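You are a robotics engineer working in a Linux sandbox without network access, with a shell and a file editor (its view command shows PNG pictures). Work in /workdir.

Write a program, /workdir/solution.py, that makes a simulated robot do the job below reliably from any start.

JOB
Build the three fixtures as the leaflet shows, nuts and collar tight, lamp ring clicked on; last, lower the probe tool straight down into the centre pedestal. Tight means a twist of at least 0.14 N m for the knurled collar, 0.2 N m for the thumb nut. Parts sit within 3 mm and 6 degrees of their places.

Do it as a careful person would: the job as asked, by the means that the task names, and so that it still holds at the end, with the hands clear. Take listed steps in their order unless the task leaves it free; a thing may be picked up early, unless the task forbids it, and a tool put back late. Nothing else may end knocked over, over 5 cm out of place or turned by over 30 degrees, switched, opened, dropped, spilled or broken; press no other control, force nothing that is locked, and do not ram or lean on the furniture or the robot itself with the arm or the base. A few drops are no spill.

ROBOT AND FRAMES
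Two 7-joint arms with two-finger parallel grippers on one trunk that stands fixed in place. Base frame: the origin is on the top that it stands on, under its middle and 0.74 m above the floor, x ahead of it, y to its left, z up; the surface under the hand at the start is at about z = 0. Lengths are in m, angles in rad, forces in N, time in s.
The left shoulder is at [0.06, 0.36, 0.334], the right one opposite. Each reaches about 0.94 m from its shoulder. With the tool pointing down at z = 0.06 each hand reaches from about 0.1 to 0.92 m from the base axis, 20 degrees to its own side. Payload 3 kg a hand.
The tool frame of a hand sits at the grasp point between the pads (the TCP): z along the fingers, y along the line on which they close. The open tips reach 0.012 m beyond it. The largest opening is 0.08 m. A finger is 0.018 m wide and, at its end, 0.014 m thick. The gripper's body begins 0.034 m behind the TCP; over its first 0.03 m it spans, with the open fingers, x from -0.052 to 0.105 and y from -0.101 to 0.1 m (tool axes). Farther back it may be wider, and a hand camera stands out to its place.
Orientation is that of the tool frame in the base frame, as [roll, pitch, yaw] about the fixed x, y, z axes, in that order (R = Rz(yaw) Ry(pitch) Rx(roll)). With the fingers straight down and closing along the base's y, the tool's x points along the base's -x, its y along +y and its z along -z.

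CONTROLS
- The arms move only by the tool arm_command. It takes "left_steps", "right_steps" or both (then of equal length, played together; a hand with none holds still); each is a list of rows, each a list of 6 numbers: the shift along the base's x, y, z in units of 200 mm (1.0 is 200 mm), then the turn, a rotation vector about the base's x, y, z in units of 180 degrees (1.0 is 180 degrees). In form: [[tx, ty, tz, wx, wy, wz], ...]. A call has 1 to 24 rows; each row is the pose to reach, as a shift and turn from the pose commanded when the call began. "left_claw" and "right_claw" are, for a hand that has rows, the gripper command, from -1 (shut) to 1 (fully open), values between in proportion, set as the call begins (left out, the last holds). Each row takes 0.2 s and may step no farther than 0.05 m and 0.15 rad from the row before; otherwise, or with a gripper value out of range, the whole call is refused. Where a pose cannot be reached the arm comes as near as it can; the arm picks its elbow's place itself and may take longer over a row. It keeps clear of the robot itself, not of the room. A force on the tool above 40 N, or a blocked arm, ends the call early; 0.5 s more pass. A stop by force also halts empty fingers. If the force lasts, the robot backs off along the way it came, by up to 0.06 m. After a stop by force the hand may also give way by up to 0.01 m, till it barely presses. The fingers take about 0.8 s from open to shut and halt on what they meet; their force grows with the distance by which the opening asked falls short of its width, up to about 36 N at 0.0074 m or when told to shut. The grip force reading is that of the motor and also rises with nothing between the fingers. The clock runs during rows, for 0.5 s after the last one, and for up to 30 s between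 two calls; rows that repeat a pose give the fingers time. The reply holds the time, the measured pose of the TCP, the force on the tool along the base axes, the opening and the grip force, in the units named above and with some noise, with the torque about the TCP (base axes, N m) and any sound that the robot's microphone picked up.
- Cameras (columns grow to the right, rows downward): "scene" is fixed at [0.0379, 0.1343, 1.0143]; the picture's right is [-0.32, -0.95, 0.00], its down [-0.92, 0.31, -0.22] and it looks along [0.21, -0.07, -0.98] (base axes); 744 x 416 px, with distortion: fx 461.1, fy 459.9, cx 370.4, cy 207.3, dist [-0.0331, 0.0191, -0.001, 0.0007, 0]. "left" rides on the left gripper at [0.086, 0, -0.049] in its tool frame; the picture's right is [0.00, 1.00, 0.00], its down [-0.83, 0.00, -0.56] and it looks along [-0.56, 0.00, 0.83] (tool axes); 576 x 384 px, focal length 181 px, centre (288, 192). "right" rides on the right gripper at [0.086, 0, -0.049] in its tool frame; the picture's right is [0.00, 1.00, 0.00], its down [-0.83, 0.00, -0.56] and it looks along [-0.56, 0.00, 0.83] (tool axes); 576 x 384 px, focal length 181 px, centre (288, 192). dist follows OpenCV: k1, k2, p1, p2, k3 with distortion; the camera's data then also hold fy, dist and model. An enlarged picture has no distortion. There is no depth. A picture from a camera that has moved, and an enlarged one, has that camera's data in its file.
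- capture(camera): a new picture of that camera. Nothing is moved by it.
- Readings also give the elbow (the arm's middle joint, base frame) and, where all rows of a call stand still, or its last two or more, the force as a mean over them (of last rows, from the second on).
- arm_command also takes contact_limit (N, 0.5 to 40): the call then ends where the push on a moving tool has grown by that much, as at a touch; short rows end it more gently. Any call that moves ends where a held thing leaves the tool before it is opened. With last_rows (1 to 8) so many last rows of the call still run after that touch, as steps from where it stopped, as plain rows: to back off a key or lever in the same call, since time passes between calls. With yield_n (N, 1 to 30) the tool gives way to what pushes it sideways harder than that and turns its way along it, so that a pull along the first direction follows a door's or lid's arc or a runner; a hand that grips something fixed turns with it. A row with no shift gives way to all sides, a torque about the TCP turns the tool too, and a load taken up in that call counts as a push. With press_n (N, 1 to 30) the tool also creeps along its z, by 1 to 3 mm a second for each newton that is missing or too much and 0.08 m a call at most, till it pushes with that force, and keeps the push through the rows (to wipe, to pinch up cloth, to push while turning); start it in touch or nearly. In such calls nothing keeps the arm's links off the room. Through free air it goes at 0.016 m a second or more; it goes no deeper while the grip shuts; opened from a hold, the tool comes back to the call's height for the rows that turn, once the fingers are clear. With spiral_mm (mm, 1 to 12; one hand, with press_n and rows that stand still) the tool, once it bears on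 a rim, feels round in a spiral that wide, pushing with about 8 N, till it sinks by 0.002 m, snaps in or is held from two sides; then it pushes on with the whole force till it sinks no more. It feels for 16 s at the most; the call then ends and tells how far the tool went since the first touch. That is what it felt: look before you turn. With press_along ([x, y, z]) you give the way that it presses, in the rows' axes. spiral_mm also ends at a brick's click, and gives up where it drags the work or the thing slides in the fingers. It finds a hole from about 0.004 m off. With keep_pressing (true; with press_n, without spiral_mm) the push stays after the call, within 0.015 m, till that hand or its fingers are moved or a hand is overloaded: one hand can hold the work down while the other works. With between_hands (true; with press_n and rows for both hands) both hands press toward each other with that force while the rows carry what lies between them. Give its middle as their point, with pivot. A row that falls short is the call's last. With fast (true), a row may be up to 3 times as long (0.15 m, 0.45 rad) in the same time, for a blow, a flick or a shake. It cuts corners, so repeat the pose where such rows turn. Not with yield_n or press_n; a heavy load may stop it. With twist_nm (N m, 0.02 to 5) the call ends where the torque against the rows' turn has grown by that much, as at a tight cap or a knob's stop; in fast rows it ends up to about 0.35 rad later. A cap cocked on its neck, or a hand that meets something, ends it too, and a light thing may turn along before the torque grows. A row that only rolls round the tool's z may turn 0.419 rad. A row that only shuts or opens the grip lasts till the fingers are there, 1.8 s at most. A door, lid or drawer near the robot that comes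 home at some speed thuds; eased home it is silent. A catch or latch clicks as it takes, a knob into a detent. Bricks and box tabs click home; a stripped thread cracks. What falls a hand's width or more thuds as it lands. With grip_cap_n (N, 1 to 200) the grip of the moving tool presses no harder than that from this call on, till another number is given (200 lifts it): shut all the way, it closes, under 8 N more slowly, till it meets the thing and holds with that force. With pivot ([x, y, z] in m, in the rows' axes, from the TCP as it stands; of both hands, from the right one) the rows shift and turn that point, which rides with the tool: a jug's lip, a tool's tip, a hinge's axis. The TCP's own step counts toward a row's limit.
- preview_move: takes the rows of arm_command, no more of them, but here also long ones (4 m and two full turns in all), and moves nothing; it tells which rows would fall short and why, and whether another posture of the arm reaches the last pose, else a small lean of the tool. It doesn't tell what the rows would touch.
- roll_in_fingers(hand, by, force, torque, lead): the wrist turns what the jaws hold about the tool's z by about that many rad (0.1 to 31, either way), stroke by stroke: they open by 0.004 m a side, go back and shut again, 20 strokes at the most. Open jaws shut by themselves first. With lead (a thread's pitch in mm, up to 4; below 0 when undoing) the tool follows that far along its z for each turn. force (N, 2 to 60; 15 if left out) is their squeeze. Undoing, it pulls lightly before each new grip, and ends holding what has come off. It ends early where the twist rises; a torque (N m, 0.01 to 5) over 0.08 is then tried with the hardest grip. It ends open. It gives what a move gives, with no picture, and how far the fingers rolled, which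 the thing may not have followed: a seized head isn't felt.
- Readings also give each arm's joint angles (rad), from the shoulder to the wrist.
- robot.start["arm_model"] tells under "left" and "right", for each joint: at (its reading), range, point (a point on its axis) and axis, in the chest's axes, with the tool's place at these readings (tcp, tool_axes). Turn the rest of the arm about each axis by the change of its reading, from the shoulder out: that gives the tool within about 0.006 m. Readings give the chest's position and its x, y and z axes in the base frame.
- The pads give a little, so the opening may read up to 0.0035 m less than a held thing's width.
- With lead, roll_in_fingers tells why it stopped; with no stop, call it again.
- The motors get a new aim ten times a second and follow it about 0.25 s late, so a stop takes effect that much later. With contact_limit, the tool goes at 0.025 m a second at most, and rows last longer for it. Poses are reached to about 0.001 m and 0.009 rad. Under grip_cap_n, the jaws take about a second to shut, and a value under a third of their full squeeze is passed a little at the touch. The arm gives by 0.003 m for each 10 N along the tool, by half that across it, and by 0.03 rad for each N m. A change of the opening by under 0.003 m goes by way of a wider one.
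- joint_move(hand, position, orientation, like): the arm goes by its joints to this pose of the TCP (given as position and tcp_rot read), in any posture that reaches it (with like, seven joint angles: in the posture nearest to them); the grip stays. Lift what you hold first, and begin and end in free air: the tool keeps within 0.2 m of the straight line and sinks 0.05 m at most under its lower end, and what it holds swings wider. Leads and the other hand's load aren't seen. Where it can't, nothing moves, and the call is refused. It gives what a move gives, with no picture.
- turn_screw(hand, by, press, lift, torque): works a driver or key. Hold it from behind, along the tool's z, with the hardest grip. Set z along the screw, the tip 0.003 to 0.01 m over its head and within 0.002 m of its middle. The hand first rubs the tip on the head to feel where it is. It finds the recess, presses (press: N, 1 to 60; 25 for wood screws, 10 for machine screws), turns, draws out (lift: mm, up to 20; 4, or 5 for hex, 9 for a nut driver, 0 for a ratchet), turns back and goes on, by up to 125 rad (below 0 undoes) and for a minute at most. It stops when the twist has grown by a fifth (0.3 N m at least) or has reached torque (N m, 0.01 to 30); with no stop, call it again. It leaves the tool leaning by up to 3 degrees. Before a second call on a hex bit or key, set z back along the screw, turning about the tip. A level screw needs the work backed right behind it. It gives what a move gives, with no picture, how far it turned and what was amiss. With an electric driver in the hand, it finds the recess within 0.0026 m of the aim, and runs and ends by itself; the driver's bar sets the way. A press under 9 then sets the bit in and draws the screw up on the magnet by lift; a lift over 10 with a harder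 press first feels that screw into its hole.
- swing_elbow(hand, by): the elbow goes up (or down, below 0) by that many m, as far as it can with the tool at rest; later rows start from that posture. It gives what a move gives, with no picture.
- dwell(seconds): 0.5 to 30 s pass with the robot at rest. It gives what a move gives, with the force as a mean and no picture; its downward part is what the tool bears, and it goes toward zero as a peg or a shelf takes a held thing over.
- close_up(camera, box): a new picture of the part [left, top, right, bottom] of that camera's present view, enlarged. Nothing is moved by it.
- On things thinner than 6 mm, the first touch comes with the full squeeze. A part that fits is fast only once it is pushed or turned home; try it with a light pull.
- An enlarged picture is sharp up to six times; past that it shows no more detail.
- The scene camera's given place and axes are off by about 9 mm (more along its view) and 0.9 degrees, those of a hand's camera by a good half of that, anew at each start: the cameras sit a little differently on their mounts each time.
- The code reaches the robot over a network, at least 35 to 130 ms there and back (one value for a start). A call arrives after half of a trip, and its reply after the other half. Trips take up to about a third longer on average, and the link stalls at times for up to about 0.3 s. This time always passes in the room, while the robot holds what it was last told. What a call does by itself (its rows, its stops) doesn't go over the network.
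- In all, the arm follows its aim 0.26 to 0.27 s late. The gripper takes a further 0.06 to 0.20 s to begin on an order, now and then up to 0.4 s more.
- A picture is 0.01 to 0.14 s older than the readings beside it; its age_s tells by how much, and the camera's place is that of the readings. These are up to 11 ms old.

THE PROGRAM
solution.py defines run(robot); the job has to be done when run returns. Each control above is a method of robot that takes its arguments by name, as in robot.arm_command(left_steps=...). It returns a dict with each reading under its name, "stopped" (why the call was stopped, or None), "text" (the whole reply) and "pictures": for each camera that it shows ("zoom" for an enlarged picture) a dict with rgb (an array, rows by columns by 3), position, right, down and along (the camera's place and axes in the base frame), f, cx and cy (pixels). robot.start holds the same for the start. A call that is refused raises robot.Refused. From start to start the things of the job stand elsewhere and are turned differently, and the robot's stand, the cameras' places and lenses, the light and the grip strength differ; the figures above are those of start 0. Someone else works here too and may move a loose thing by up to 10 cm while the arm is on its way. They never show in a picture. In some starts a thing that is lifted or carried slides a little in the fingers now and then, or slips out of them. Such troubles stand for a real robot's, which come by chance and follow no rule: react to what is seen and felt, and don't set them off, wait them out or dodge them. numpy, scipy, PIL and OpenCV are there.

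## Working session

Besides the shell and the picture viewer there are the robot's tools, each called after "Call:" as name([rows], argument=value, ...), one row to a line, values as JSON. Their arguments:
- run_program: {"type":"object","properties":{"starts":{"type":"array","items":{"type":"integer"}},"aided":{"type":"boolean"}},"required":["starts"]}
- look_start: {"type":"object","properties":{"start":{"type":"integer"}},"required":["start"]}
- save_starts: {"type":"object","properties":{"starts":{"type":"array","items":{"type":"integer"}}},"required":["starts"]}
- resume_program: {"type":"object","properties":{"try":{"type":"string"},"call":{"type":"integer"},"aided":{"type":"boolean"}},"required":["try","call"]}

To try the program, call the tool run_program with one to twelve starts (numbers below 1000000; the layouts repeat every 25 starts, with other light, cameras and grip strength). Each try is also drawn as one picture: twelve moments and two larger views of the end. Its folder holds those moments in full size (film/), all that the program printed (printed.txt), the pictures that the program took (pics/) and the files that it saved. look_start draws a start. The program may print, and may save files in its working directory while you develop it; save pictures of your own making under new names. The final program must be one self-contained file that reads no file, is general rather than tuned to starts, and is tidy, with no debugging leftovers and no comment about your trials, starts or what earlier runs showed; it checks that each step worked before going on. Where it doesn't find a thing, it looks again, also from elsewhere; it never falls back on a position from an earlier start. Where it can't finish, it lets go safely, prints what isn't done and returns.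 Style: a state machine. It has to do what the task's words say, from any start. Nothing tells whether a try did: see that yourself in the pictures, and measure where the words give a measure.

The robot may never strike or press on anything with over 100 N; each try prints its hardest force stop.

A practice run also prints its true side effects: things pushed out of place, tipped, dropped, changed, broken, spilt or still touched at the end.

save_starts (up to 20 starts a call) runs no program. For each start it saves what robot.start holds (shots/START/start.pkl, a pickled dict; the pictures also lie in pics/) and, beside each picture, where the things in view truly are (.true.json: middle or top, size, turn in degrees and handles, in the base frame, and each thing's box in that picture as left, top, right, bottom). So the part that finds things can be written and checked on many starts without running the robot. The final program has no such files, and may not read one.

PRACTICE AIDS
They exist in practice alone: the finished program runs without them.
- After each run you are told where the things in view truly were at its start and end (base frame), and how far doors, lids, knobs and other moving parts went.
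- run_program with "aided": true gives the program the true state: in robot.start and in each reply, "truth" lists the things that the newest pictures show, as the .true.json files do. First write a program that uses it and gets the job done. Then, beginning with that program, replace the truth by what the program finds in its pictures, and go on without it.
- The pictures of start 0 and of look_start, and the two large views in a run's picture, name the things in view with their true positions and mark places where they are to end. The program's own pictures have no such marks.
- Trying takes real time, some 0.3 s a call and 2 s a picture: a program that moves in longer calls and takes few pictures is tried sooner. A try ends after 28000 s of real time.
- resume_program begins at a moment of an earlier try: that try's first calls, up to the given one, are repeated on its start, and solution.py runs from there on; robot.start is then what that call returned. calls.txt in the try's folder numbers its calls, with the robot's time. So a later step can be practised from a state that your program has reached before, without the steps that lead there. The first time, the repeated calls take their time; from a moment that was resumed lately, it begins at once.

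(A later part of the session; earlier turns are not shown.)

```bash
cd /workdir && sed -n 275,290p src/g_job.py; cat src/c_fit.py
```

```text
        yield from propped_fits(part, candidates(part, views, zone, 14 * MM), views, others)
        for rest in part.rests[1:]:
            yield from propped_fits(part, easiest(chain(*(lying_candidates(part, rest, view) for view in views))), views, others)
        for point in strange_spots(part, views, spot, 1.3 * PATCH)[:2]:
            if on_table(point) and all(np.linalg.norm(point - old) > 0.015 for old in self.spots):
                self.spots.append(point)
                yield Fit(self.scene.let_down(part, Pose(point)), LIKELY, 2 * FEWEST)

    def inspect(self):
        """Measures the part from two sides, since it may lie at a slant or the other way round."""
        part, guess, views = self.part, self.scene[self.part], []
        middle = guess.to_world(part.middle)
        for arm, pose in self.scene.viewpoints(part):
            if len(views) == 2 or views and unit((pose * CAMERA).p - middle) @ unit(views[0].camera.p - middle) > np.cos(35 * DEG):
                continue
            if not (self.make_way(arm) or self.travel(arm, pose, opening=0.04 + CLEARANCE)):
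# ---------------------------------------------------------------- pictures and edge fitting

class View:
    """One picture, with the place of the hand that took it and of the camera on that hand."""

    def __init__(self, picture, hand, mount, blockers=()):
        self.f = picture["f"]
        self.middle = np.array([picture["cx"], picture["cy"]]) - 0.5
        self.size = np.array(picture["rgb"].shape[1::-1])
        self.hand, self.camera = hand, hand * mount
        self.blockers, self.known, self.fields = list(blockers), np.zeros(self.size[::-1], np.float32), {}
        self.smooth = cv2.GaussianBlur(picture["rgb"].astype(np.float32), (0, 0), 0.8)
        self.grey = np.median(np.log(self.smooth[::6, ::6].reshape(-1, 3) + 8), 0)

    def behind(self, blockers):
        """The same view, with more things (pose, shape) in the way."""
        view = copy(self)
        view.blockers = self.blockers + blockers
        return view

    def hull(self, points):
        """The pixels within the outline of the points."""
        mask, (pixels, depth) = np.zeros(self.size[::-1], np.uint8), self.project(points)
        if depth.max() > 0.03:
            cv2.fillConvexPoly(mask, cv2.convexHull(np.round(pixels[depth > 0.03]).astype(np.int32)), 1)
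        return mask > 0

    def silhouette(self, pose, shape):
        """The pixels that the shape covers."""
        return np.any([self.hull(pose.to_world(prism.rims)) for prism in shape if prism.kind in ("solid", "bulk", "print")], 0)

    def field(self, blur):
        """The directions of the edges that are not yet accounted for, blurred by so many pixels."""
        if blur not in self.fields:
            self.fields[blur] = edge_field(self.smooth, self.known, blur)
        return self.fields[blur]

    def project(self, points, camera=None):
        q = (camera or self.camera).to_local(points)
        depth = np.maximum(q[..., 2], 1e-3)
        return self.middle + self.f * q[..., :2] / depth[..., None], depth

    def inside(self, pixels, margin=2):
        return ((pixels >= margin) & (pixels <= self.size - 1 - margin)).all(-1)

    def sample(self, pixels, image=None):
        pixels = np.clip(pixels, -9, 9999).astype(np.float32)
        flat = pixels.reshape(len(pixels), -1, 2)
        image = self.smooth if image is None else image
        found = cv2.remap(image, flat, None, cv2.INTER_LINEAR, borderMode=cv2.BORDER_REPLICATE)
        return found.reshape(pixels.shape[:-1] + image.shape[2:])

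    def on_plane(self, pixels, z):
        rays = np.c_[(np.atleast_2d(pixels) - self.middle) / self.f, np.ones(len(np.atleast_2d(pixels)))]
        rays = rays @ self.camera.R.T
        return self.camera.p + rays * ((z - self.camera.p[2]) / rays[:, 2:])


def given_camera(picture):
    axes = np.array([picture["right"], picture["down"], picture["along"]], float).T
    return Pose(picture["position"], Rotation.from_matrix(axes).as_matrix())


RAY_STEPS = np.array([1.2, 2.2, 3.5, 5, 7, 10, 13, 17, 21, 26, 32, 38, 45, 53, 62, 72]) * MM


def hidden(points, eye, pose, shape, margin):
    """Which points the shape at this pose hides from the eye."""
    points, eye = pose.to_local(points), pose.to_local(eye)
    rays, covered = unit(eye - points), np.zeros(len(points), bool)
    gaps = distance(shape, points[:, None] + rays[:, None] * (np.array([9, 27, 45, 63]) * MM)[:, None])
    near = gaps.min(1, initial=1) < 9 * MM + margin
    covered[near] = distance(shape, points[near, None] + rays[near, None] * RAY_STEPS[:, None]).min(1, initial=1) < margin
    return covered


def visible_edges(shape, pose, view, spacing):
    """The shape's edge points that the view sees: points and tangents (part frame), prism numbers."""
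    eye = pose.to_local(view.camera.p)
    points, tangents, owners = [], [], []
    for number, prism in enumerate(shape):
        if prism.kind in ("bulk", "print"):
            continue
        xy, normals = prism.outline(spacing)
        along = np.c_[-normals[:, 1], normals[:, 0], np.zeros(len(xy))]
        facing = ((eye[:2] - xy) * normals).sum(1) > 0.15 * np.abs(eye[2] - prism.low)
        every = np.ones(len(xy), bool)
        face_on = (eye[2] > prism.high) != (prism.kind == "under")
        rings = [(prism.high, every if face_on else facing & (prism.kind == "solid"))]
        if prism.kind == "solid":
            rings.append((prism.low, facing if eye[2] > prism.low else every))
            fine, outward = prism.outline(0.15 * MM if prism.corner > 0.4 * MM else spacing)
            if (np.abs(eye[:2] - prism.centre) > prism.half).any():
                ahead = prism.centre - eye[:2]
                rays = fine - eye[:2]
                bearing = np.arctan2(rays @ [-ahead[1], ahead[0]], rays @ ahead)
                heights = np.arange(prism.low + 0.8 * MM, prism.high - 0.7 * MM, spacing)
                if np.linalg.norm(ahead) > 0.3 * abs(eye[2] - prism.high):
                    for k in (bearing.argmin(), bearing.argmax()):
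                        points.append(np.c_[np.tile(fine[k], (len(heights), 1)), heights])
                        tangents.append(np.tile(UP, (len(heights), 1)))
                        owners.append(np.full(len(heights), number))
        for z, keep in rings:
            points.append(np.c_[xy, np.full(len(xy), z)][keep])
            tangents.append(along[keep])
            owners.append(np.full(keep.sum(), number))
    points, tangents, owners = np.vstack(points), np.vstack(tangents), np.concatenate(owners)
    world = pose.to_world(points)
    recessed = np.array([prism.kind == "rim" for prism in shape])[owners] & (distance(shape, points) < -MM)
    keep = view.inside(view.project(world)[0], 4) & (recessed | ~hidden(world, view.camera.p, pose, shape, -0.25 * MM))
    for other_pose, other_shape in view.blockers:
        keep &= ~hidden(world, view.camera.p, other_pose, other_shape, 0.5 * MM)
    return points[keep], tangents[keep], owners[keep]


class Edges:
    """The edge strength across each visible edge point of a shape in one view."""

    def __init__(self, shape, pose, view, reach, spacing):
        self.view = view
        self.points, tangents, self.owners = visible_edges(shape, pose, view, spacing)
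        if len(self.points) == 0:
            return
        world = pose.to_world(self.points)
        self.pixels, depth = view.project(world)
        along = unit(view.project(world + tangents @ pose.R.T * 0.1 * MM)[0] - self.pixels + 1e-9)
        self.normals = along[:, ::-1] * [1, -1]
        self.scale = depth / view.f
        width = min(reach / np.median(self.scale) + 1.5, 110)
        self.offsets = np.arange(-round(2 * width), round(2 * width) + 1) / 2
        wide = np.arange(-round(2 * width) - 6, round(2 * width) + 7) / 2
        spots = self.pixels[:, None] + wide[:, None] * self.normals[:, None]
        profile = sum(view.sample(spots + k * along[:, None]) for k in (-1.5, 0, 1.5)) / 3
        before, after = profile[:, 3:-9], profile[:, 9:-3]
        self.response = np.linalg.norm(after - before, axis=-1)
        level = np.maximum(np.linalg.norm(before, axis=-1), np.linalg.norm(after, axis=-1))
        self.strength = self.response / (level + 40)
        printed = np.array([prism.kind == "line" for prism in shape])[self.owners]
        if printed.any():
            grey = profile[printed].mean(-1)
            self.response[printed] = (grey[:, :-12] + grey[:, 12:]) / 2 - grey[:, 6:-6]
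            sides = np.minimum(grey[:, :-12], grey[:, 12:])
            self.strength[printed] = np.maximum(sides - grey[:, 6:-6], 0) / (sides + 25)
        self.strength *= view.inside(spots[:, 6:-6]) * (1 - view.sample(spots[:, 6:-6], view.known))

    def match(self, reach):
        """For each point the best edge near it: its pixel and how much it counts."""
        r, rows = self.response, np.arange(len(self.points))
        peak = np.zeros(r.shape, bool)
        peak[:, 1:-1] = (r[:, 1:-1] >= r[:, :-2]) & (r[:, 1:-1] > r[:, 2:])
        distance = self.offsets * self.scale[:, None]
        width = np.maximum(reach, 1.5 * self.scale)[:, None]
        merit = peak * self.strength / (self.strength + 0.25) * np.exp(-(distance / width) ** 2)
        k = np.clip(merit.argmax(1), 1, r.shape[1] - 2)
        left, top, right = r[rows, k - 1], r[rows, k], r[rows, k + 1]
        nudge = np.clip((left - right) / np.minimum(2 * (left - 2 * top + right), -1e-6), -0.5, 0.5)
        self.found = self.pixels + (self.offsets[k] + nudge / 2)[:, None] * self.normals
        self.weight = np.clip((self.strength[rows, k] - 0.025) / 0.07, 0, 1) * peak[rows, k]

    def errors(self, pose, camera=None):
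        pixels = self.view.project(pose.to_world(self.points), camera)[0]
        return ((pixels - self.found) * self.normals).sum(1) * self.scale


def nudged(pose, step, axes, pivot):
    """The pose shifted and turned by a step of six numbers, given along axes and about a pivot."""
    R = turn(axes @ step[3:])
    return Pose(pivot + R @ (pose.p - pivot) + axes @ step[:3], R @ pose.R)


# The share of a shape's edges that a picture confirms by chance.
CHANCE = 0.38


class Fit:
    """A fitted pose, with the share of the expected edges that the pictures confirm."""

    def __init__(self, pose, support, count):
        self.pose, self.support, self.count = pose, support, count

    @property
    def evidence(self):
        """By how many points the confirmed edges outweigh the missing ones."""
        return (self.support - CHANCE) * self.count


def fit_shape(shape, guess, views, spread, reach=1.5 * MM, axes=None, pivot=None):
    """Fits a shape to the edges in the views. spread: how far each of the six freedoms may be off."""
    axes = np.eye(3) if axes is None else axes
    pivot = guess.p if pivot is None else pivot
    spread = np.maximum(np.array(spread, float), 1e-7)
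    spacing = np.clip(shape_size(shape) / 25, 0.6 * MM, 5 * MM)
    step = np.zeros(6)
    reaches = [r for r in np.array([5, 3, 2, 1.2, 0.8]) * MM if r < reach]
    for reach in [reach] + reaches + [0.5 * MM, 0.4 * MM]:
        pose = nudged(guess, step, axes, pivot)
        sets = [Edges(shape, pose, view, 1.5 * reach, spacing) for view in views]
        sets = [edges for edges in sets if len(edges.points)]
        if not sets:
            return Fit(guess, 0.0, 0)
        for edges in sets:
            edges.match(reach)
        weight = np.concatenate([edges.weight for edges in sets])
        pixel = np.concatenate([edges.scale for edges in sets])

        def errors(trial):
            placed = nudged(guess, trial, axes, pivot)
            return np.concatenate([edges.errors(placed) for edges in sets])

        error = errors(step)
        slope = np.array([errors(step + 1e-5 * e) - error for e in np.eye(6)]).T / 1e-5
        noise = np.maximum(reach / 2.5, 0.6 * pixel)
        change = np.zeros(6)
        for _ in range(6):
            w = 0.15 * weight / (noise ** 2 + (error + slope @ change) ** 2)
            system = slope.T @ (slope * w[:, None]) + np.diag(spread ** -2)
            change = np.linalg.solve(system, -slope.T @ (w * error) - step / spread ** 2)
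        step = step + change
    confirmed = (np.abs(errors(step)) < np.maximum(0.45 * MM, 1.1 * pixel)) * np.minimum(2 * weight, 1)
    known = np.concatenate([edges.view.sample(edges.pixels, edges.view.known) for edges in sets])
    return Fit(nudged(guess, step, axes, pivot), float(np.mean(np.maximum(confirmed, known * CHANCE))), len(confirmed))


def shifted_samples(image, view, points, shifts):
    """The image's values at the points, in one row for each shift of them."""
    x, y, z = np.float32(view.camera.to_local(points).T[:, None]) + np.float32(shifts @ view.camera.R).T[..., None]
    scale = view.f / np.maximum(z, 1e-3)
    return cv2.remap(image, x * scale + float(view.middle[0]), y * scale + float(view.middle[1]), cv2.INTER_LINEAR)


def scan_scores(shape, guess, views, steps, axes, pivot, blur=0.45 * MM):
    """How well the shape's edges match after each of many small steps (rows of six numbers)."""
    score = np.zeros(len(steps))
    for view in views:
        points, tangents, _ = visible_edges(shape, guess, view, max(shape_size(shape) / 14, 2.2 * blur))
        if len(points) == 0:
            continue
        world = guess.to_world(points)
        pixels = view.project(world)[0]
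        along = unit(view.project(world + tangents @ guess.R.T * 0.1 * MM)[0] - pixels + 1e-9)
        doubled = np.float32([along[:, 1] ** 2 - along[:, 0] ** 2, -2 * along[:, 0] * along[:, 1]])
        field = view.field(round(max(blur * view.f / view.project(pivot)[1], 0.7), 1))
        for rotation in np.unique(steps[:, 3:], axis=0):
            chosen = np.flatnonzero((steps[:, 3:] == rotation).all(1))
            turned = nudged(guess, np.r_[0, 0, 0, rotation], axes, pivot)
            found = shifted_samples(field, view, turned.to_world(points), steps[chosen, :3] @ axes.T)
            score[chosen] += np.maximum(found[..., 0] * doubled[0] + found[..., 1] * doubled[1], 0).mean(1)
    return score


def scan_shape(shape, guess, views, steps, axes=None, pivot=None, keep=1):
    """Tries many small steps (rows of six numbers) and returns the poses whose edges match best."""
    axes = np.eye(3) if axes is None else axes
    pivot = guess.p if pivot is None else pivot
    size, score = shape_size(shape), scan_scores(shape, guess, views, steps, axes, pivot)
    weights = np.array([1, 1, 1, size, size, size])
    best = []
    while len(best) < keep and score.max() > -1:
        k = score.argmax()
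        best.append(nudged(guess, steps[k], axes, pivot))
        score[np.linalg.norm((steps - steps[k]) * weights, axis=1) < 2.2 * MM] = -1
    return best or [guess]


def edge_field(image, known, blur):
    """Edge direction at each pixel as a doubled angle, its length saturating with contrast."""
    gx, gy = (cv2.Sobel(image, cv2.CV_32F, *d, ksize=3, scale=0.125) for d in ((1, 0), (0, 1)))
    xx, yy, xy = (gx * gx).sum(-1), (gy * gy).sum(-1), (gx * gy).sum(-1)
    floor = (0.03 * np.linalg.norm(image, axis=-1) + 1.5) ** 2
    field = np.dstack([xx - yy, 2 * xy]) * ((1 - known) / (xx + yy + floor))[..., None]
    return cv2.GaussianBlur(field.astype(np.float32), (0, 0), blur)


def search_shape(shape, guess, views, steps, spread, axes=None, pivot=None, keep=3):
    """A scan followed by a fit of its best results."""
    starts = scan_shape(shape, guess, views, steps, axes, pivot, keep)
    fits = [fit_shape(shape, start, views, spread, 1.2 * MM, axes, pivot) for start in starts]
    return max(fits, key=lambda fit: fit.support)
```

```bash
cd /workdir && cat src/d_find.py; ./ls1 runs/035_start7 runs/035_start10; cat ld.py ed.py fv.py
```

```text
# ---------------------------------------------------------------- searching the table

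def tint_match(kind, colours, view):
    """How well colours (0 to 255) agree with the kind's tint, from 0 to 1."""
    logs = np.log(colours + 8) - view.grey
    tints = logs[..., ::2] - logs[..., 1:2]
    if not kind.tint.any():
        return np.clip(2 - np.linalg.norm(tints, axis=-1) / 0.16, 0, 1)
    way = unit(kind.tint)
    along, across = tints @ way, np.abs(tints @ [-way[1], way[0]])
    return np.clip(along / (0.25 * kind.tint @ way), 0, 1) * np.clip(2 - across / (0.22 * np.abs(along) + 0.02), 0, 1)


def paint_points(kind):
    xy = kind.paint.outline(kind.size / 12)[0]
    return np.c_[xy, np.full(len(xy), kind.paint.high)]


def tint_share(kind, pose, views):
    """The share of the thing's surface that shows its colour."""
    points = pose.to_world(paint_points(kind))
    shares = [np.zeros(1)]
    for view in views:
        pixels = view.project(points)[0]
        shares.append(tint_match(kind, view.sample(pixels), view)[view.inside(pixels)])
    return np.concatenate(shares).mean()


def flatten(kind, views, z, low, high, pitch):
    """Edge directions and tint of the views on the level plane at height z; rows run along x."""
    xs, ys = (np.arange(low[k], high[k], pitch) for k in (0, 1))
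    grid = np.stack(np.broadcast_arrays(xs[:, None], ys[None, :], z), -1)
    layers = np.zeros((3,) + grid.shape[:2], np.float32)
    for view in views:
        pixels = view.project(grid)[0]
        seen = view.inside(pixels, -0.5)
        if seen.any():
            image = view.sample(pixels)
            layers[:2, seen] = edge_field(image, view.sample(pixels, view.known), 1.1)[seen].T
            layers[2, seen] = tint_match(kind, image[seen], view)
    return layers


def template(points, normals, paint, half, pitch):
    """What the layers of flatten() hold round a thing with these edge points and points of its colour."""
    kernel = np.zeros((2 * half + 1, 2 * half + 1, 3), np.float32)
    doubled = np.c_[normals[:, 1] ** 2 - normals[:, 0] ** 2, 2 * normals[:, 0] * normals[:, 1]]
    edge_cells, paint_cells = (tuple(np.clip(np.round(xy / pitch + half), 0, 2 * half).astype(int).T) for xy in (points, paint))
    np.add.at(kernel[..., :2], edge_cells, doubled / max(len(points), 1))
    np.add.at(kernel[..., 2], paint_cells, 0.5 / len(paint))
    return kernel


def best_matches(layers, templates, radius, count=12):
    """Where the templates match the layers best: scores, cells and the numbers of the templates."""
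    scores = [sum(cv2.filter2D(layers[k], -1, kernel[..., k], borderType=cv2.BORDER_CONSTANT) for k in range(3)) for kernel in templates]
    best, numbers = np.max(scores, 0), np.argmax(scores, 0)
    for _ in range(count):
        i, j = np.unravel_index(best.argmax(), best.shape)
        if best[i, j] < 0.5:
            return
        yield best[i, j], np.array([i, j]), numbers[i, j]
        best[max(i - radius, 0):i + radius + 1, max(j - radius, 0):j + radius + 1] = 0


def candidates(kind, views, zone, foot=0.0):
    """Level poses in the zone (two corners) at which edges and tint best match the thing's face."""
    pitch = MM if kind.size < 25 * MM else 1.5 * MM if kind.size < 90 * MM else 3 * MM
    low, high = np.min(zone, 0) - kind.size, np.max(zone, 0) + kind.size
    yaws = np.arange(0, kind.period, 2.5 * pitch / kind.size) if kind.period else np.zeros(1)
    face = [p.outline(pitch / 2) for p in kind.shape if p.kind not in ("bulk", "print", "under") and abs(p.high - kind.face) < 2 * MM]
    outline = [np.vstack(x) for x in zip(*face)] + [kind.paint.outline(pitch)[0]]
    templates = (template(*(xy @ turn(UP * yaw)[:2, :2].T for xy in outline), int(kind.size / pitch) + 2, pitch) for yaw in yaws)
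    layers = flatten(kind, views, foot + kind.face, low, high, pitch)
    for _, cell, number in best_matches(layers, templates, int(0.3 * kind.size / pitch) + 2):
        yield Pose.level(np.r_[low + cell * pitch, foot], yaws[number])


def lying_candidates(kind, rest, view):
    """Poses, with scores below zero, at which edges and tint best match the thing as it looks when it lies in this way."""
    pitch, foot = MM if kind.reach < 25 * MM else 1.5 * MM, 6 * MM
    z = foot + rest.to_world(kind.middle)[2]
    corners = view.on_plane(view.size * [(0, 0), (0, 1), (1, 0), (1, 1), (0.5, 0.5)], z)[:, :2]
    centre = corners[-1]
    low, high = np.maximum(corners.min(0), centre - 0.16), np.minimum(corners.max(0), centre + 0.16)
    span = 2 * np.pi if np.sin(rest.tilt) > 0.1 else kind.period
    yaws = np.arange(0, span, 2.5 * pitch / kind.reach) if span else np.zeros(1)
    free = copy(view)
    free.blockers = []

    def look(yaw):
        pose = Pose.level(np.r_[centre, foot], yaw) * rest
        points, tangents, _ = visible_edges(kind.shape, pose, free, pitch)
        points, ahead, paint = (view.on_plane(view.project(pose.to_world(local))[0], z)[:, :2] - centre
                                for local in (points, points + tangents * 0.1 * MM, paint_points(kind)))
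        return template(points, unit(ahead - points + 1e-12)[:, ::-1] * [1, -1], paint, int(1.3 * kind.reach / pitch), pitch)

    matches = best_matches(flatten(kind, [view], z, low, high, pitch), map(look, yaws), int(0.4 * kind.reach / pitch) + 2, 4)
    return [(-score, Pose.level(np.r_[low + cell * pitch, foot], yaws[number]) * rest) for score, cell, number in matches]


def clashes(kind, pose, things):
    """Whether a thing at this pose would stand in, or right under, one of the others."""
    points = pose.to_world(kind.skin[::3])
    for other in things:
        local = other.pose.to_local(points)
        if other.kind is LEAFLET:
            inside = (np.abs(local[:, 0]) < 0.215) & (local[:, 2] < 0)
        else:
            inside = distance(other.kind.shape, local) < -2 * MM
        if inside.mean() > 0.08:
            return True
    return False


def propped(kind, pose, eye, things):
    """The lowest pose on the same line of sight at which the thing is clear of the table and the others, or None."""
    middle = pose.to_world(kind.middle)
    close = [thing for thing in things if len(nearby(thing.points, middle, kind.reach + 0.04))]
    poses = (pose.shifted((eye - middle) / (eye - middle)[2] * (height - kind.lowest(pose))) for height in np.arange(0, 0.056, 2 * MM))
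    return next((pose for pose in poses if not clashes(kind, pose.shifted(-UP * 1.5 * MM), close)), None)


def spins(kind, pose):
    """The pose, and the turns of it about its own axis in which only small features differ."""
    stride = 20 * DEG if kind is CORE and pose.tilt < 30 * DEG else np.pi
    return [pose * Pose.level((0, 0, 0), yaw) for yaw in np.arange(0, max(kind.period - DEG, DEG), stride)]


def lookalikes(kind, pose):
    """The poses in which the thing has much the same outline."""
    poses = [pose]
    if pose.tilt > 30 * DEG or kind.rests[-1].tilt > 170 * DEG:
        poses.append(pose.turned([0, np.pi, 0], kind.middle))
    return [spin for each in poses for spin in spins(kind, each)]


def plausible(kind, poses, views, things, share=0.5):
    """Those of the poses that show the thing's colour and are not taken by other things."""
    return (pose for pose in poses if tint_share(kind, pose, views) > share and not clashes(kind, pose, things))


def find_loose(kind, views, zone, things):
    """The best fit of a loose part that stands on the table, or None."""
    spread = [3 * MM, 3 * MM, 0.2 * MM, 0.002, 0.002, 0.1]
    if kind is STEEL:
        spread[2:5] = 10 * MM, 0.3, 0.3
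    fits = []
    for start in islice(plausible(kind, candidates(kind, views, zone), views, things), 3):
        fits += [fit_shape(kind.shape, pose, views, spread, 2 * MM) for pose in spins(kind, start)]
        if max(fit.support for fit in fits) > 0.72:
            break
    return max((fit for fit in fits if fit.support > 0.42), key=lambda fit: fit.support, default=None)


def propped_fits(kind, poses, views, things):
    """Fits from the first two of the poses that show the thing's colour, each set on whatever is under it."""
    starts = filter(None, (propped(kind, pose, views[0].camera.p, things) for pose in poses if tint_share(kind, pose, views) > 0.4))
    spread = [3 * MM, 3 * MM, 2 * MM, 0.15, 0.15, 0.1]
    return [fit_shape(kind.shape, pose, views, spread, 2 * MM, pivot=pose.to_world(kind.middle))
            for start in islice(starts, 2) for pose in spins(kind, start)]


def find_slanted(kind, start, views, shift, swing, keep):
    """The best fit of a part that may be so far from the start in any direction, and tipped by so much."""
    steps = step_grid(*[(shift, 1.5 * MM)] * 3, *[(swing, 8 * DEG)] * 2, 0)
    axes = start.R if not kind.period else np.eye(3)
    return search_shape(kind.shape, start, views, steps, [3 * MM] * 3 + [0.15] * 3, axes, start.to_world(kind.middle), keep)


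def masked(view, kind, things, fittings):
    """The view with two masks for telling a thing of this kind from the other things and the robot's fittings.

    known marks their edges. strange is -1 on the bare table, 0 on them, and 1 on whatever else there is.
    """
    view = copy(view)
    view.known, view.fields = np.zeros_like(view.known), {}
    scale = view.f / view.project(view.on_plane(view.size / 2, 0))[1][0]

    def grown(mask, radius):
        return cv2.distanceTransform(np.uint8(mask == 0), cv2.DIST_L2, 3) <= radius * scale

    alike = np.any([view.silhouette(*item) for item in view.blockers + [(Pose(), fittings)]], 0)
    unlike, stained, tinted = np.zeros_like(alike), np.zeros_like(alike), tint_match(kind, view.smooth, view) > 0.7
    for thing in things:
        if thing.kind is LEAFLET:
            view.known[view.hull(thing.points[thing.points[:, 2] > 0.02])] = 1
            alike |= view.hull(np.vstack([thing.points, thing.points * [1, 1, 0]]))
        elif view.inside(view.project(thing.points)[0], -20).any():
            pixels, depth = view.project(thing.pose.to_world(visible_edges(thing.kind.shape, thing.pose, view, 0.6 * MM)[0]))
            for pixel, radius in zip(np.round(pixels).astype(int), np.maximum(0.7 * MM * view.f / depth, 2)):
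                cv2.circle(view.known, pixel.tolist(), round(radius), 1, -1)
            outline = view.silhouette(thing.pose, thing.kind.shape[thing.kind is BASE_PLATE:])
            if np.linalg.norm(thing.kind.tint - kind.tint) < 0.3:
                alike |= outline
            else:
                unlike |= outline
                stained |= ~grown(~outline, 2 * MM) & tinted & (tint_match(thing.kind, view.smooth, view) < 0.3)
    covered = grown(alike, 1.5 * MM) | grown(unlike, 1.5 * MM) & ~stained
    walls = (np.linalg.norm(view.field(0.7), axis=-1) > 0.3) & ~grown(view.known, MM) | stained
    _, regions, measures, _ = cv2.connectedComponentsWithStats(np.uint8(~grown(walls, 1.5 * MM) & ~covered), connectivity=4)
    wide = np.flatnonzero(measures[:, cv2.CC_STAT_AREA] > 3 * (kind.reach * scale) ** 2)
    bare = np.isin(regions, np.r_[wide, regions[[0, -1]].flat, regions[:, [0, -1]].flat]) & (regions > 0)
    view.strange = np.float32(~covered * (1 - 2 * grown(bare, 1.5 * MM + 1.5 / scale)))
    return view


def strange_spots(kind, views, centre, half):
    """The middles of the patches of the thing's colour round the centre that nothing known accounts for, the largest first."""
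    grid = (step_grid((half, MM), (half, MM), 0) + np.r_[centre[:2], 10 * MM]).reshape(2 * round(half / MM) + 1, -1, 3)
    strange, tinted = np.zeros((2,) + grid.shape[:2], np.float32)
    for view in views:
        pixels = view.project(grid)[0]
        seen = view.inside(pixels) & (view.sample(pixels, view.strange) > 0.5)
        strange[seen], tinted[seen] = 1, tint_match(kind, view.sample(pixels)[seen], view)
    solid = cv2.morphologyEx(np.uint8(strange), cv2.MORPH_OPEN, cv2.getStructuringElement(cv2.MORPH_ELLIPSE, (7, 7)))
    labels = cv2.connectedComponents(solid)[1]
    areas = np.bincount(labels.flat, (tinted * solid).flat) * MM ** 2
    return [grid[labels == k].mean(0) for k in np.argsort(-areas) if areas[k] > 0.2 * kind.reach ** 2]


def merit(kind, fit, views):
    """The fit's support, and on top the share in which its outline agrees with what is strange round it."""
    shares = []
    for view in views:
        outline, around = view.silhouette(fit.pose, kind.shape), np.zeros(view.known.shape, np.uint8)
        pixel, depth = view.project(fit.pose.to_world(kind.middle))
        if view.inside(pixel):
            cv2.circle(around, np.round(pixel).astype(int).tolist(), round(1.6 * kind.reach * view.f / depth), 1, -1)
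            either = (around * (view.strange > 0)).sum() + (view.strange[outline] < 0).sum() + 0.2 * outline.sum()
            shares.append((view.strange[outline] > 0).sum() / max(either, 1))
    return fit.support + (np.mean(shares) if shares else 0)


def find_tumbled(kind, middle, views):
    """The best fit of a part that lies in any way, with its middle near this point."""
    steps, tried = step_grid(*[(18 * MM, kind.reach / 8)] * 3, 0, 0, 0), []
    for attitude in kind.attitudes((20 if kind.period else 15) * DEG):
        pose = attitude.shifted(middle)
        above = steps[steps[:, 2] > -kind.lowest(pose) - 4 * MM]
        if len(above):
            inner = pose.to_world(kind.middle + 0.85 * (kind.skin[::len(kind.skin) // 40] - kind.middle))
            scores = scan_scores(kind.shape, pose, views, above, np.eye(3), middle, kind.reach / 18)
            scores += 0.3 * sum(shifted_samples(view.strange, view, inner, above[:, :3]).mean(1) for view in views)
            tried.append((scores.max(), pose.shifted(above[scores.argmax(), :3])))
    starts = sorted(tried, key=lambda entry: -entry[0])[:16]
    return max((find_slanted(kind, start, views, 3 * MM, 8 * DEG, 1) for _, start in starts), key=lambda fit: merit(kind, fit, views))


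def find_rack(kind, views, zone, things):
    """The best fit of a rack together with what it holds, or None."""
    shape = kind.shape + [prism for part, u, z in SLOTS.get(kind, ()) for prism in moved(part.shape, u, z)]
    steps = step_grid((27 * MM, 1.5 * MM), (18 * MM, 1.5 * MM), 0, 0, 0, (3 * DEG, 1.5 * DEG))
    starts = plausible(kind, candidates(kind, views, zone), views, things, 0.25)
    fits = [search_shape(shape, start * Pose.level((0, 0, 0), yaw), views, steps,
                         [3 * MM, 3 * MM, 0.2 * MM, 0.002, 0.002, 0.05], start.R, keep=1)
            for start in islice(starts, 2) for yaw in ((0, np.pi) if kind in SLOTS else (0,))]
    return max((fit for fit in fits if fit.support > 0.4 and not clashes(kind, fit.pose, things)), key=lambda fit: fit.support, default=None)


def find_plate(views):
    """The level pose of the base plate, if all the views agree on it, or None."""
    steps = step_grid((15 * MM, 1.5 * MM), (15 * MM, 1.5 * MM), (8 * MM, 4 * MM), 0, 0, 0)
    zone = np.array([(0.15, -0.3), (0.5, 0.3)])
    for start in chain(*(islice(candidates(BASE_PLATE, [view], zone), 3) for view in views)):
        pose = Pose.level(start.p, wrap(start.yaw + np.pi / 2, np.pi) - np.pi / 2)
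        fits = [search_shape(BASE_PLATE.shape, pose, [view], steps, [0.01, 0.01, 0.01, 0.02, 0.02, 0.03], keep=1) for view in views]
        if np.mean([fit.support for fit in fits]) > 0.54:
            return Pose.level(np.mean([fit.pose.p for fit in fits], 0) * [1, 1, 0], np.mean([fit.pose.yaw for fit in fits]))
    return None


def find_leaflet(views, plate):
    """The best fit of the leaflet, which stands beyond the base plate and faces the robot."""
    guess = plate * Pose((0, 0.17, 0), turn([LEAFLET_SLOPE, 0, 0]))
    steps = step_grid((0.2, 4 * MM), (0.075, 3 * MM), 0, 0, 0, (18 * DEG, DEG))
    spread = [5 * MM, 5 * MM, 0.3 * MM, 0.02, 0.002, 0.03]
    starts = scan_shape(LEAFLET.shape, guess, views, steps, plate.R, keep=4)
    return max((fit_shape(LEAFLET.shape, start, views, spread, 4 * MM, plate.R) for start in starts), key=lambda fit: fit.support)


def calibrate(views, plate):
    """Where the camera sits on its mount and where the base plate lies, from views of the plate's lines."""
    sets = []
    for view in views:
        steps = step_grid((18 * MM, 1.5 * MM), (18 * MM, 1.5 * MM), (8 * MM, 4 * MM), 0, 0, 0)
        fit = search_shape(BASE_PLATE.shape, plate, [view], steps, [0.01, 0.01, 0.01, 0.02, 0.02, 0.03], pivot=view.hand.p * [1, 1, 0])
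        if fit.support > 0.45:
            edges = Edges(BASE_PLATE.shape, fit.pose, view, MM, 3 * MM)
            edges.match(0.5 * MM)
            edges.weight *= (np.abs(edges.errors(fit.pose)) < 0.4 * MM) * np.where(edges.owners > 0, 1, 0.1)
            sets.append(edges)
    if len(sets) < len(views) - 1:
        return None
    spread = np.array([8 * MM] * 3 + [DEG] * 3 + [20 * MM, 20 * MM, 0.2 * MM, 0.1 * DEG, 0.1 * DEG, 3 * DEG])

    def placed(x):
        return CAMERA * Pose(x[:3], turn(x[3:6])), nudged(plate, x[6:], np.eye(3), plate.p)

    def errors(x):
        mount, pose = placed(x)
        misses = [e.errors(pose, e.view.hand * mount) * e.weight / np.linalg.norm(e.weight) for e in sets]
        return np.r_[np.concatenate(misses) / (0.12 * MM), x / spread]

    solved = least_squares(errors, np.zeros(12), x_scale=spread)
    return placed(solved.x)


== runs/035_start7
S4 133s rotary base: seatR DROP(305,111,62) [slipped out of fingers] search×2 insp seatL spiral
S22 249s pedestal block: fetchR DROP(302,-418,93) [slipped out of fingers] search×2 insp fetchR seatL
S46 333s nest base: dragR search×2 insp dragR search×2 insp fetchR DROP(317,-206,123) [slipped out of fingers] search×2 insp passR insp passR
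S89 732s first thumb nut: seatL DROP(437,186,189) [slipped out of fingers] search×2 insp GIVEUP(S99)
S100 800s second thumb nut: fetchR DROP(473,-351,35) [slipped out of fingers] search×2 insp fetchR seatL
S122 904s chrome barrel: seatL DROP(385,207,96) [slipped out of fingers] search×2 insp passR [slipped out of fingers] search×2 insp passR
S150 1116s steel plate: insp fetchL DROP(365,220,152) [slipped out of fingers] search×2 insp dragL search×2 insp fetchR [fingers did not close ] insp fetchR [fingers did not close ] insp fetchL [fingers did not close ] insp dragL search×2 insp fetchR [fingers did not close ] insp dragL 40N! [could not be slid] GIVEUP(S191)
S192 1423s brass core: seatL DROP(393,215,100) [slipped out of fingers] search×2 insp search×1 insp search×6 insp search×2 insp [is not where was] search×2 insp search×2 insp search×3 insp search×2 insp search×2 insp search×2 GIVEUP(S231)
S232 2598s blue ring: fetchR DROP(150,219,63) [slipped out of fingers] search×2 insp fetchR seatL insp seatL
S265 2732s spring contact: seatL [fingers met something ] insp seatR [fingers met something ] insp seatL [fingers met something ] insp seatR [fingers met something ] insp seatL [fingers met something ] insp seatR [fingers met something ] GIVEUP(S289)
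S290 2886s green cell: seatR refused DROP(364,102,63) [slipped out of fingers] search×2 insp seatL
S308 2962s pedestal barrel: seatL DROP(399,129,90) [slipped out of fingers] search×2 insp seatL
S326 3032s knurled collar: seatR DROP(338,92,118) [slipped out of fingers] search×2 insp seatL
S342 3111s lamp ring: dragL search×2 insp GIVEUP(S350)
S351 3139s reader housing: fetchR DROP(421,-215,118) [slipped out of fingers] search×2 insp fetchR seatR
S375 3222s key tool: seatR DROP(404,-380,130) [slipped out of fingers] search×2 insp seatR spiral
== runs/035_start10
S4 126s rotary base: seatR DROP(259,105,60) [slipped out of fingers] search×2 insp seatL
S22 243s pedestal block: fetchR [slipped out of fingers] search×2 insp fetchR seatR
S46 328s nest base: seatL DROP(276,-149,64) [slipped out of fingers] search×2 insp seatL
S64 412s first thumb nut: seatL DROP(464,306,105) [slipped out of fingers] search×2 insp seatL
S80 464s second thumb nut: fetchR DROP(462,-214,71) [slipped out of fingers] search×2 insp dragR search×2 insp fetchL seatL
S108 719s chrome barrel: seatL DROP(364,158,97) [slipped out of fingers] search×2 insp fetchL seatL
S132 826s steel plate: insp fetchL DROP(312,239,52) [slipped out of fingers] search×2 insp fetchL seatL
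S157 943s brass core: seatL DROP(404,246,102) [slipped out of fingers] search×2 insp seatL
S175 1029s blue ring: fetchL DROP(210,105,36) [slipped out of fingers] search×2 insp seatR
S193 1087s spring contact: seatL DROP(397,141,134) [slipped out of fingers] search×2 insp fetchL passL spiral
S219 1222s green cell: fetchL DROP(241,367,54) [slipped out of fingers] search×2 insp fetchL seatL
S243 1301s pedestal barrel: seatL DROP(317,-40,132) [slipped out of fingers] search×2 insp dragR search×2 insp dragL search×2 insp fetchL insp passR
S282 1611s knurled collar: seatR DROP(320,233,74) [slipped out of fingers] search×2 insp fetchL seatL
S304 1721s lamp ring: fetchL DROP(283,366,40) [slipped out of fingers] search×2 insp fetchL seatL
S329 1812s reader housing: fetchR DROP(343,-324,120) [slipped out of fingers] search×2 insp dragR search×2 insp dragR search×2 insp fetchL seatR
S365 2022s key tool: seatR DROP(410,-308,158) [slipped out of fingers] search×3 insp search×2 insp search×1 insp search×2 insp passL
S394 2452s stylus tool: seatR DROP(405,-380,129) [slipped out of fingers] search×2 insp seatR spiral
S412 2540s probe tool: seatR DROP(348,-97,163) [slipped out of fingers] search×2 insp dragR 40N! [could not be slid] search×2 insp dragR 40N! [could not be slid] search×2 insp dragR 40N! [could not be slid] search×2 insp dragR 40N! [could not be slid] search×2 insp dragR 40N! [could not be slid] GIVEUP(S448)
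from dev import *
import io
_KINDS = {k.name: k for k in [BASE_PLATE, LEAFLET, PARTS_RACK, TOOL_RACK, STAND] + [s.part for s in STEPS]}
class _U(pickle.Unpickler):
    def persistent_load(s, i):
        return _KINDS[i[1]] if i[0] == 'kind' else None if i[0] == 'link' else State[i[1]] if i[0] == 'state' else Purpose[i[1]] if i[0] == 'purpose' else globals()[i[1]]
def ldp(f):
    r=_U(open(f,'rb')).load()
    if 'state' in os.path.basename(f):
        job=r[1]; old=job['scene']; job['scene']=Scene(job['arms'])
        for k,t in old.things.items(): job['scene'][k]=t.pose
        for a in job['arms']: a.other_arm=a.shoulder * [1, -1, 0] + [0.05, -0.03 * a.side, 0]
    return r
def ldfit(f):
    kind, guess, pose, vs = ldp(f); views=[]
    for d in vs:
        v=View.__new__(View); v.__dict__.update(d); v.smooth=v.smooth.astype(np.float32); views.append(v)
    return kind, guess, pose, views
_ldfit=ldfit
def ldfit(f):
    kind,guess,pose,views=_ldfit(f)
    for v in views:
        v.fields={}
        if not hasattr(v,'known') or v.known is None: v.known=np.zeros(v.size[::-1],np.float32)
    return kind,guess,pose,views
def sub(f,a,b):
    f='src/'+f if '/' not in f and f[1]=='_' else f
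    s=open(f).read(); assert s.count(a)==1,(f,a[:60],s.count(a)); open(f,'w').write(s.replace(a,b))
def between(f,a,b,new):
    f='src/'+f if '/' not in f and f[1]=='_' else f
    s=open(f).read(); assert s.count(a)==1,(f,a,s.count(a)); i=s.index(a); j=s.index(b,i+1) if b else len(s); open(f,'w').write(s[:i]+new+s[j:])
"""fv.py dir n n n : montage of fits (all views), overlay with current models"""
from ld import *
import sys
ims=[]
for n in sys.argv[2:]:
    kind,guess,pose,views=ldfit(f'runs/{sys.argv[1]}/fit{int(n):03d}.pkl')
    for v in views[:2]:
        im=overlay(v,[(kind.shape,pose)],size=(432,288)); from PIL import ImageDraw; ImageDraw.Draw(im).text((3,3),n,fill=(255,255,0)); ims.append(im)
mont(ims,'v/a.png',3 if len(ims)!=4 else 2)
```

```bash
cd /workdir && W=250 ./lq runs/035_start7 "^S34[2-9]" 24; grep -E "^S(34[2-9]|350) " runs/035_start7/log.txt
```

```text
S344 #1292 APPROACH lamp ring left w-8 goal (217.1 391.7 0.0 y0.0 t0.0) DRAG
S345 #1297 DRAG lamp ring 
  *#1299 t2688 l4  {cl: 3} -> (188.5 391.0 24.1 y13.6 t49.9) o0.0 F[-0.1, 0.3, 0.1] TOUCH
  *#1300 t2690 l7  {press_n: 5, press_along: [0, 0, -1]} -> (226.4 398.2 19.3 y13.6 t49.9) o0.0 F[0.3, 0.6, 0.3] 
S346 #1301 SEARCH lamp ring 
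  *leads [182 385   5] t0
S347 #1307 SEARCH lamp ring 
S348 #1307 INSPECT lamp ring 
  FIT324 refine lamp ring sup 0.54 n216 d=[0.06 0.39 0.09] (182.5 385.2 9.7 y-1.4 t179.9)
S350 #1310 GIVE_UP lamp ring 
PRINT Stopped at the lamp ring: there is no way to grip it.
PRINT Not done: lamp ring, reader housing, key tool, stylus tool, probe tool
S353 #1310 APPROACH reader housing right w62 goal (440.0 -175.0 0.0 y-90.0 t0.0) FETCH
  *DROP at [ 421.2 -214.7  117.8]
PRINT reader housing: it slipped out of the fingers
S357 #1325 SEARCH reader housing 
  FIT328 refine reader housing sup 0.32 n552 d=[ 2.79 -1.16 -0.  ] (312.7 -157.0 20.4 y-89.5 t0.0)
  FIT329 refine reader housing sup 0.00 n622 d=[-2.25 -1.5  -0.  ] (316.6 -295.2 -0.1 y-96.3 t0.1)
  *leads [ 399 -104    7] t0
S358 #1331 SEARCH reader housing 
S359 #1331 INSPECT reader housing 
S361 #1337 APPROACH reader housing right w62 goal (440.0 -125.0 0.0 y-90.0 t0.0) FETCH
  *#1351 t2775 r6  {cl: 3} -> (439.8 -124.7 17.8 y0.0 t0.2) o61.5 F[-0.1, 0.1, 0.2] TOUCH
S364 #1351 RELEASE reader housing height 0.08
S342 #1292 NEXT_STEP lamp ring real 3111 
S343 #1292 PLAN lamp ring real 3111 
S344 #1292 APPROACH lamp ring real 3111 left grip (9.5 6.8 21.8 y13.5 t50.0) w-8 goal (217.1 391.7 0.0 y0.0 t0.0) DRAG
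S345 #1297 DRAG lamp ring real 3116 
S346 #1301 SEARCH lamp ring real 3120 
S347 #1307 SEARCH lamp ring real 3126 
S348 #1307 INSPECT lamp ring real 3126 
S349 #1310 PLAN lamp ring real 3130 
S350 #1310 GIVE_UP lamp ring real 3139 
```

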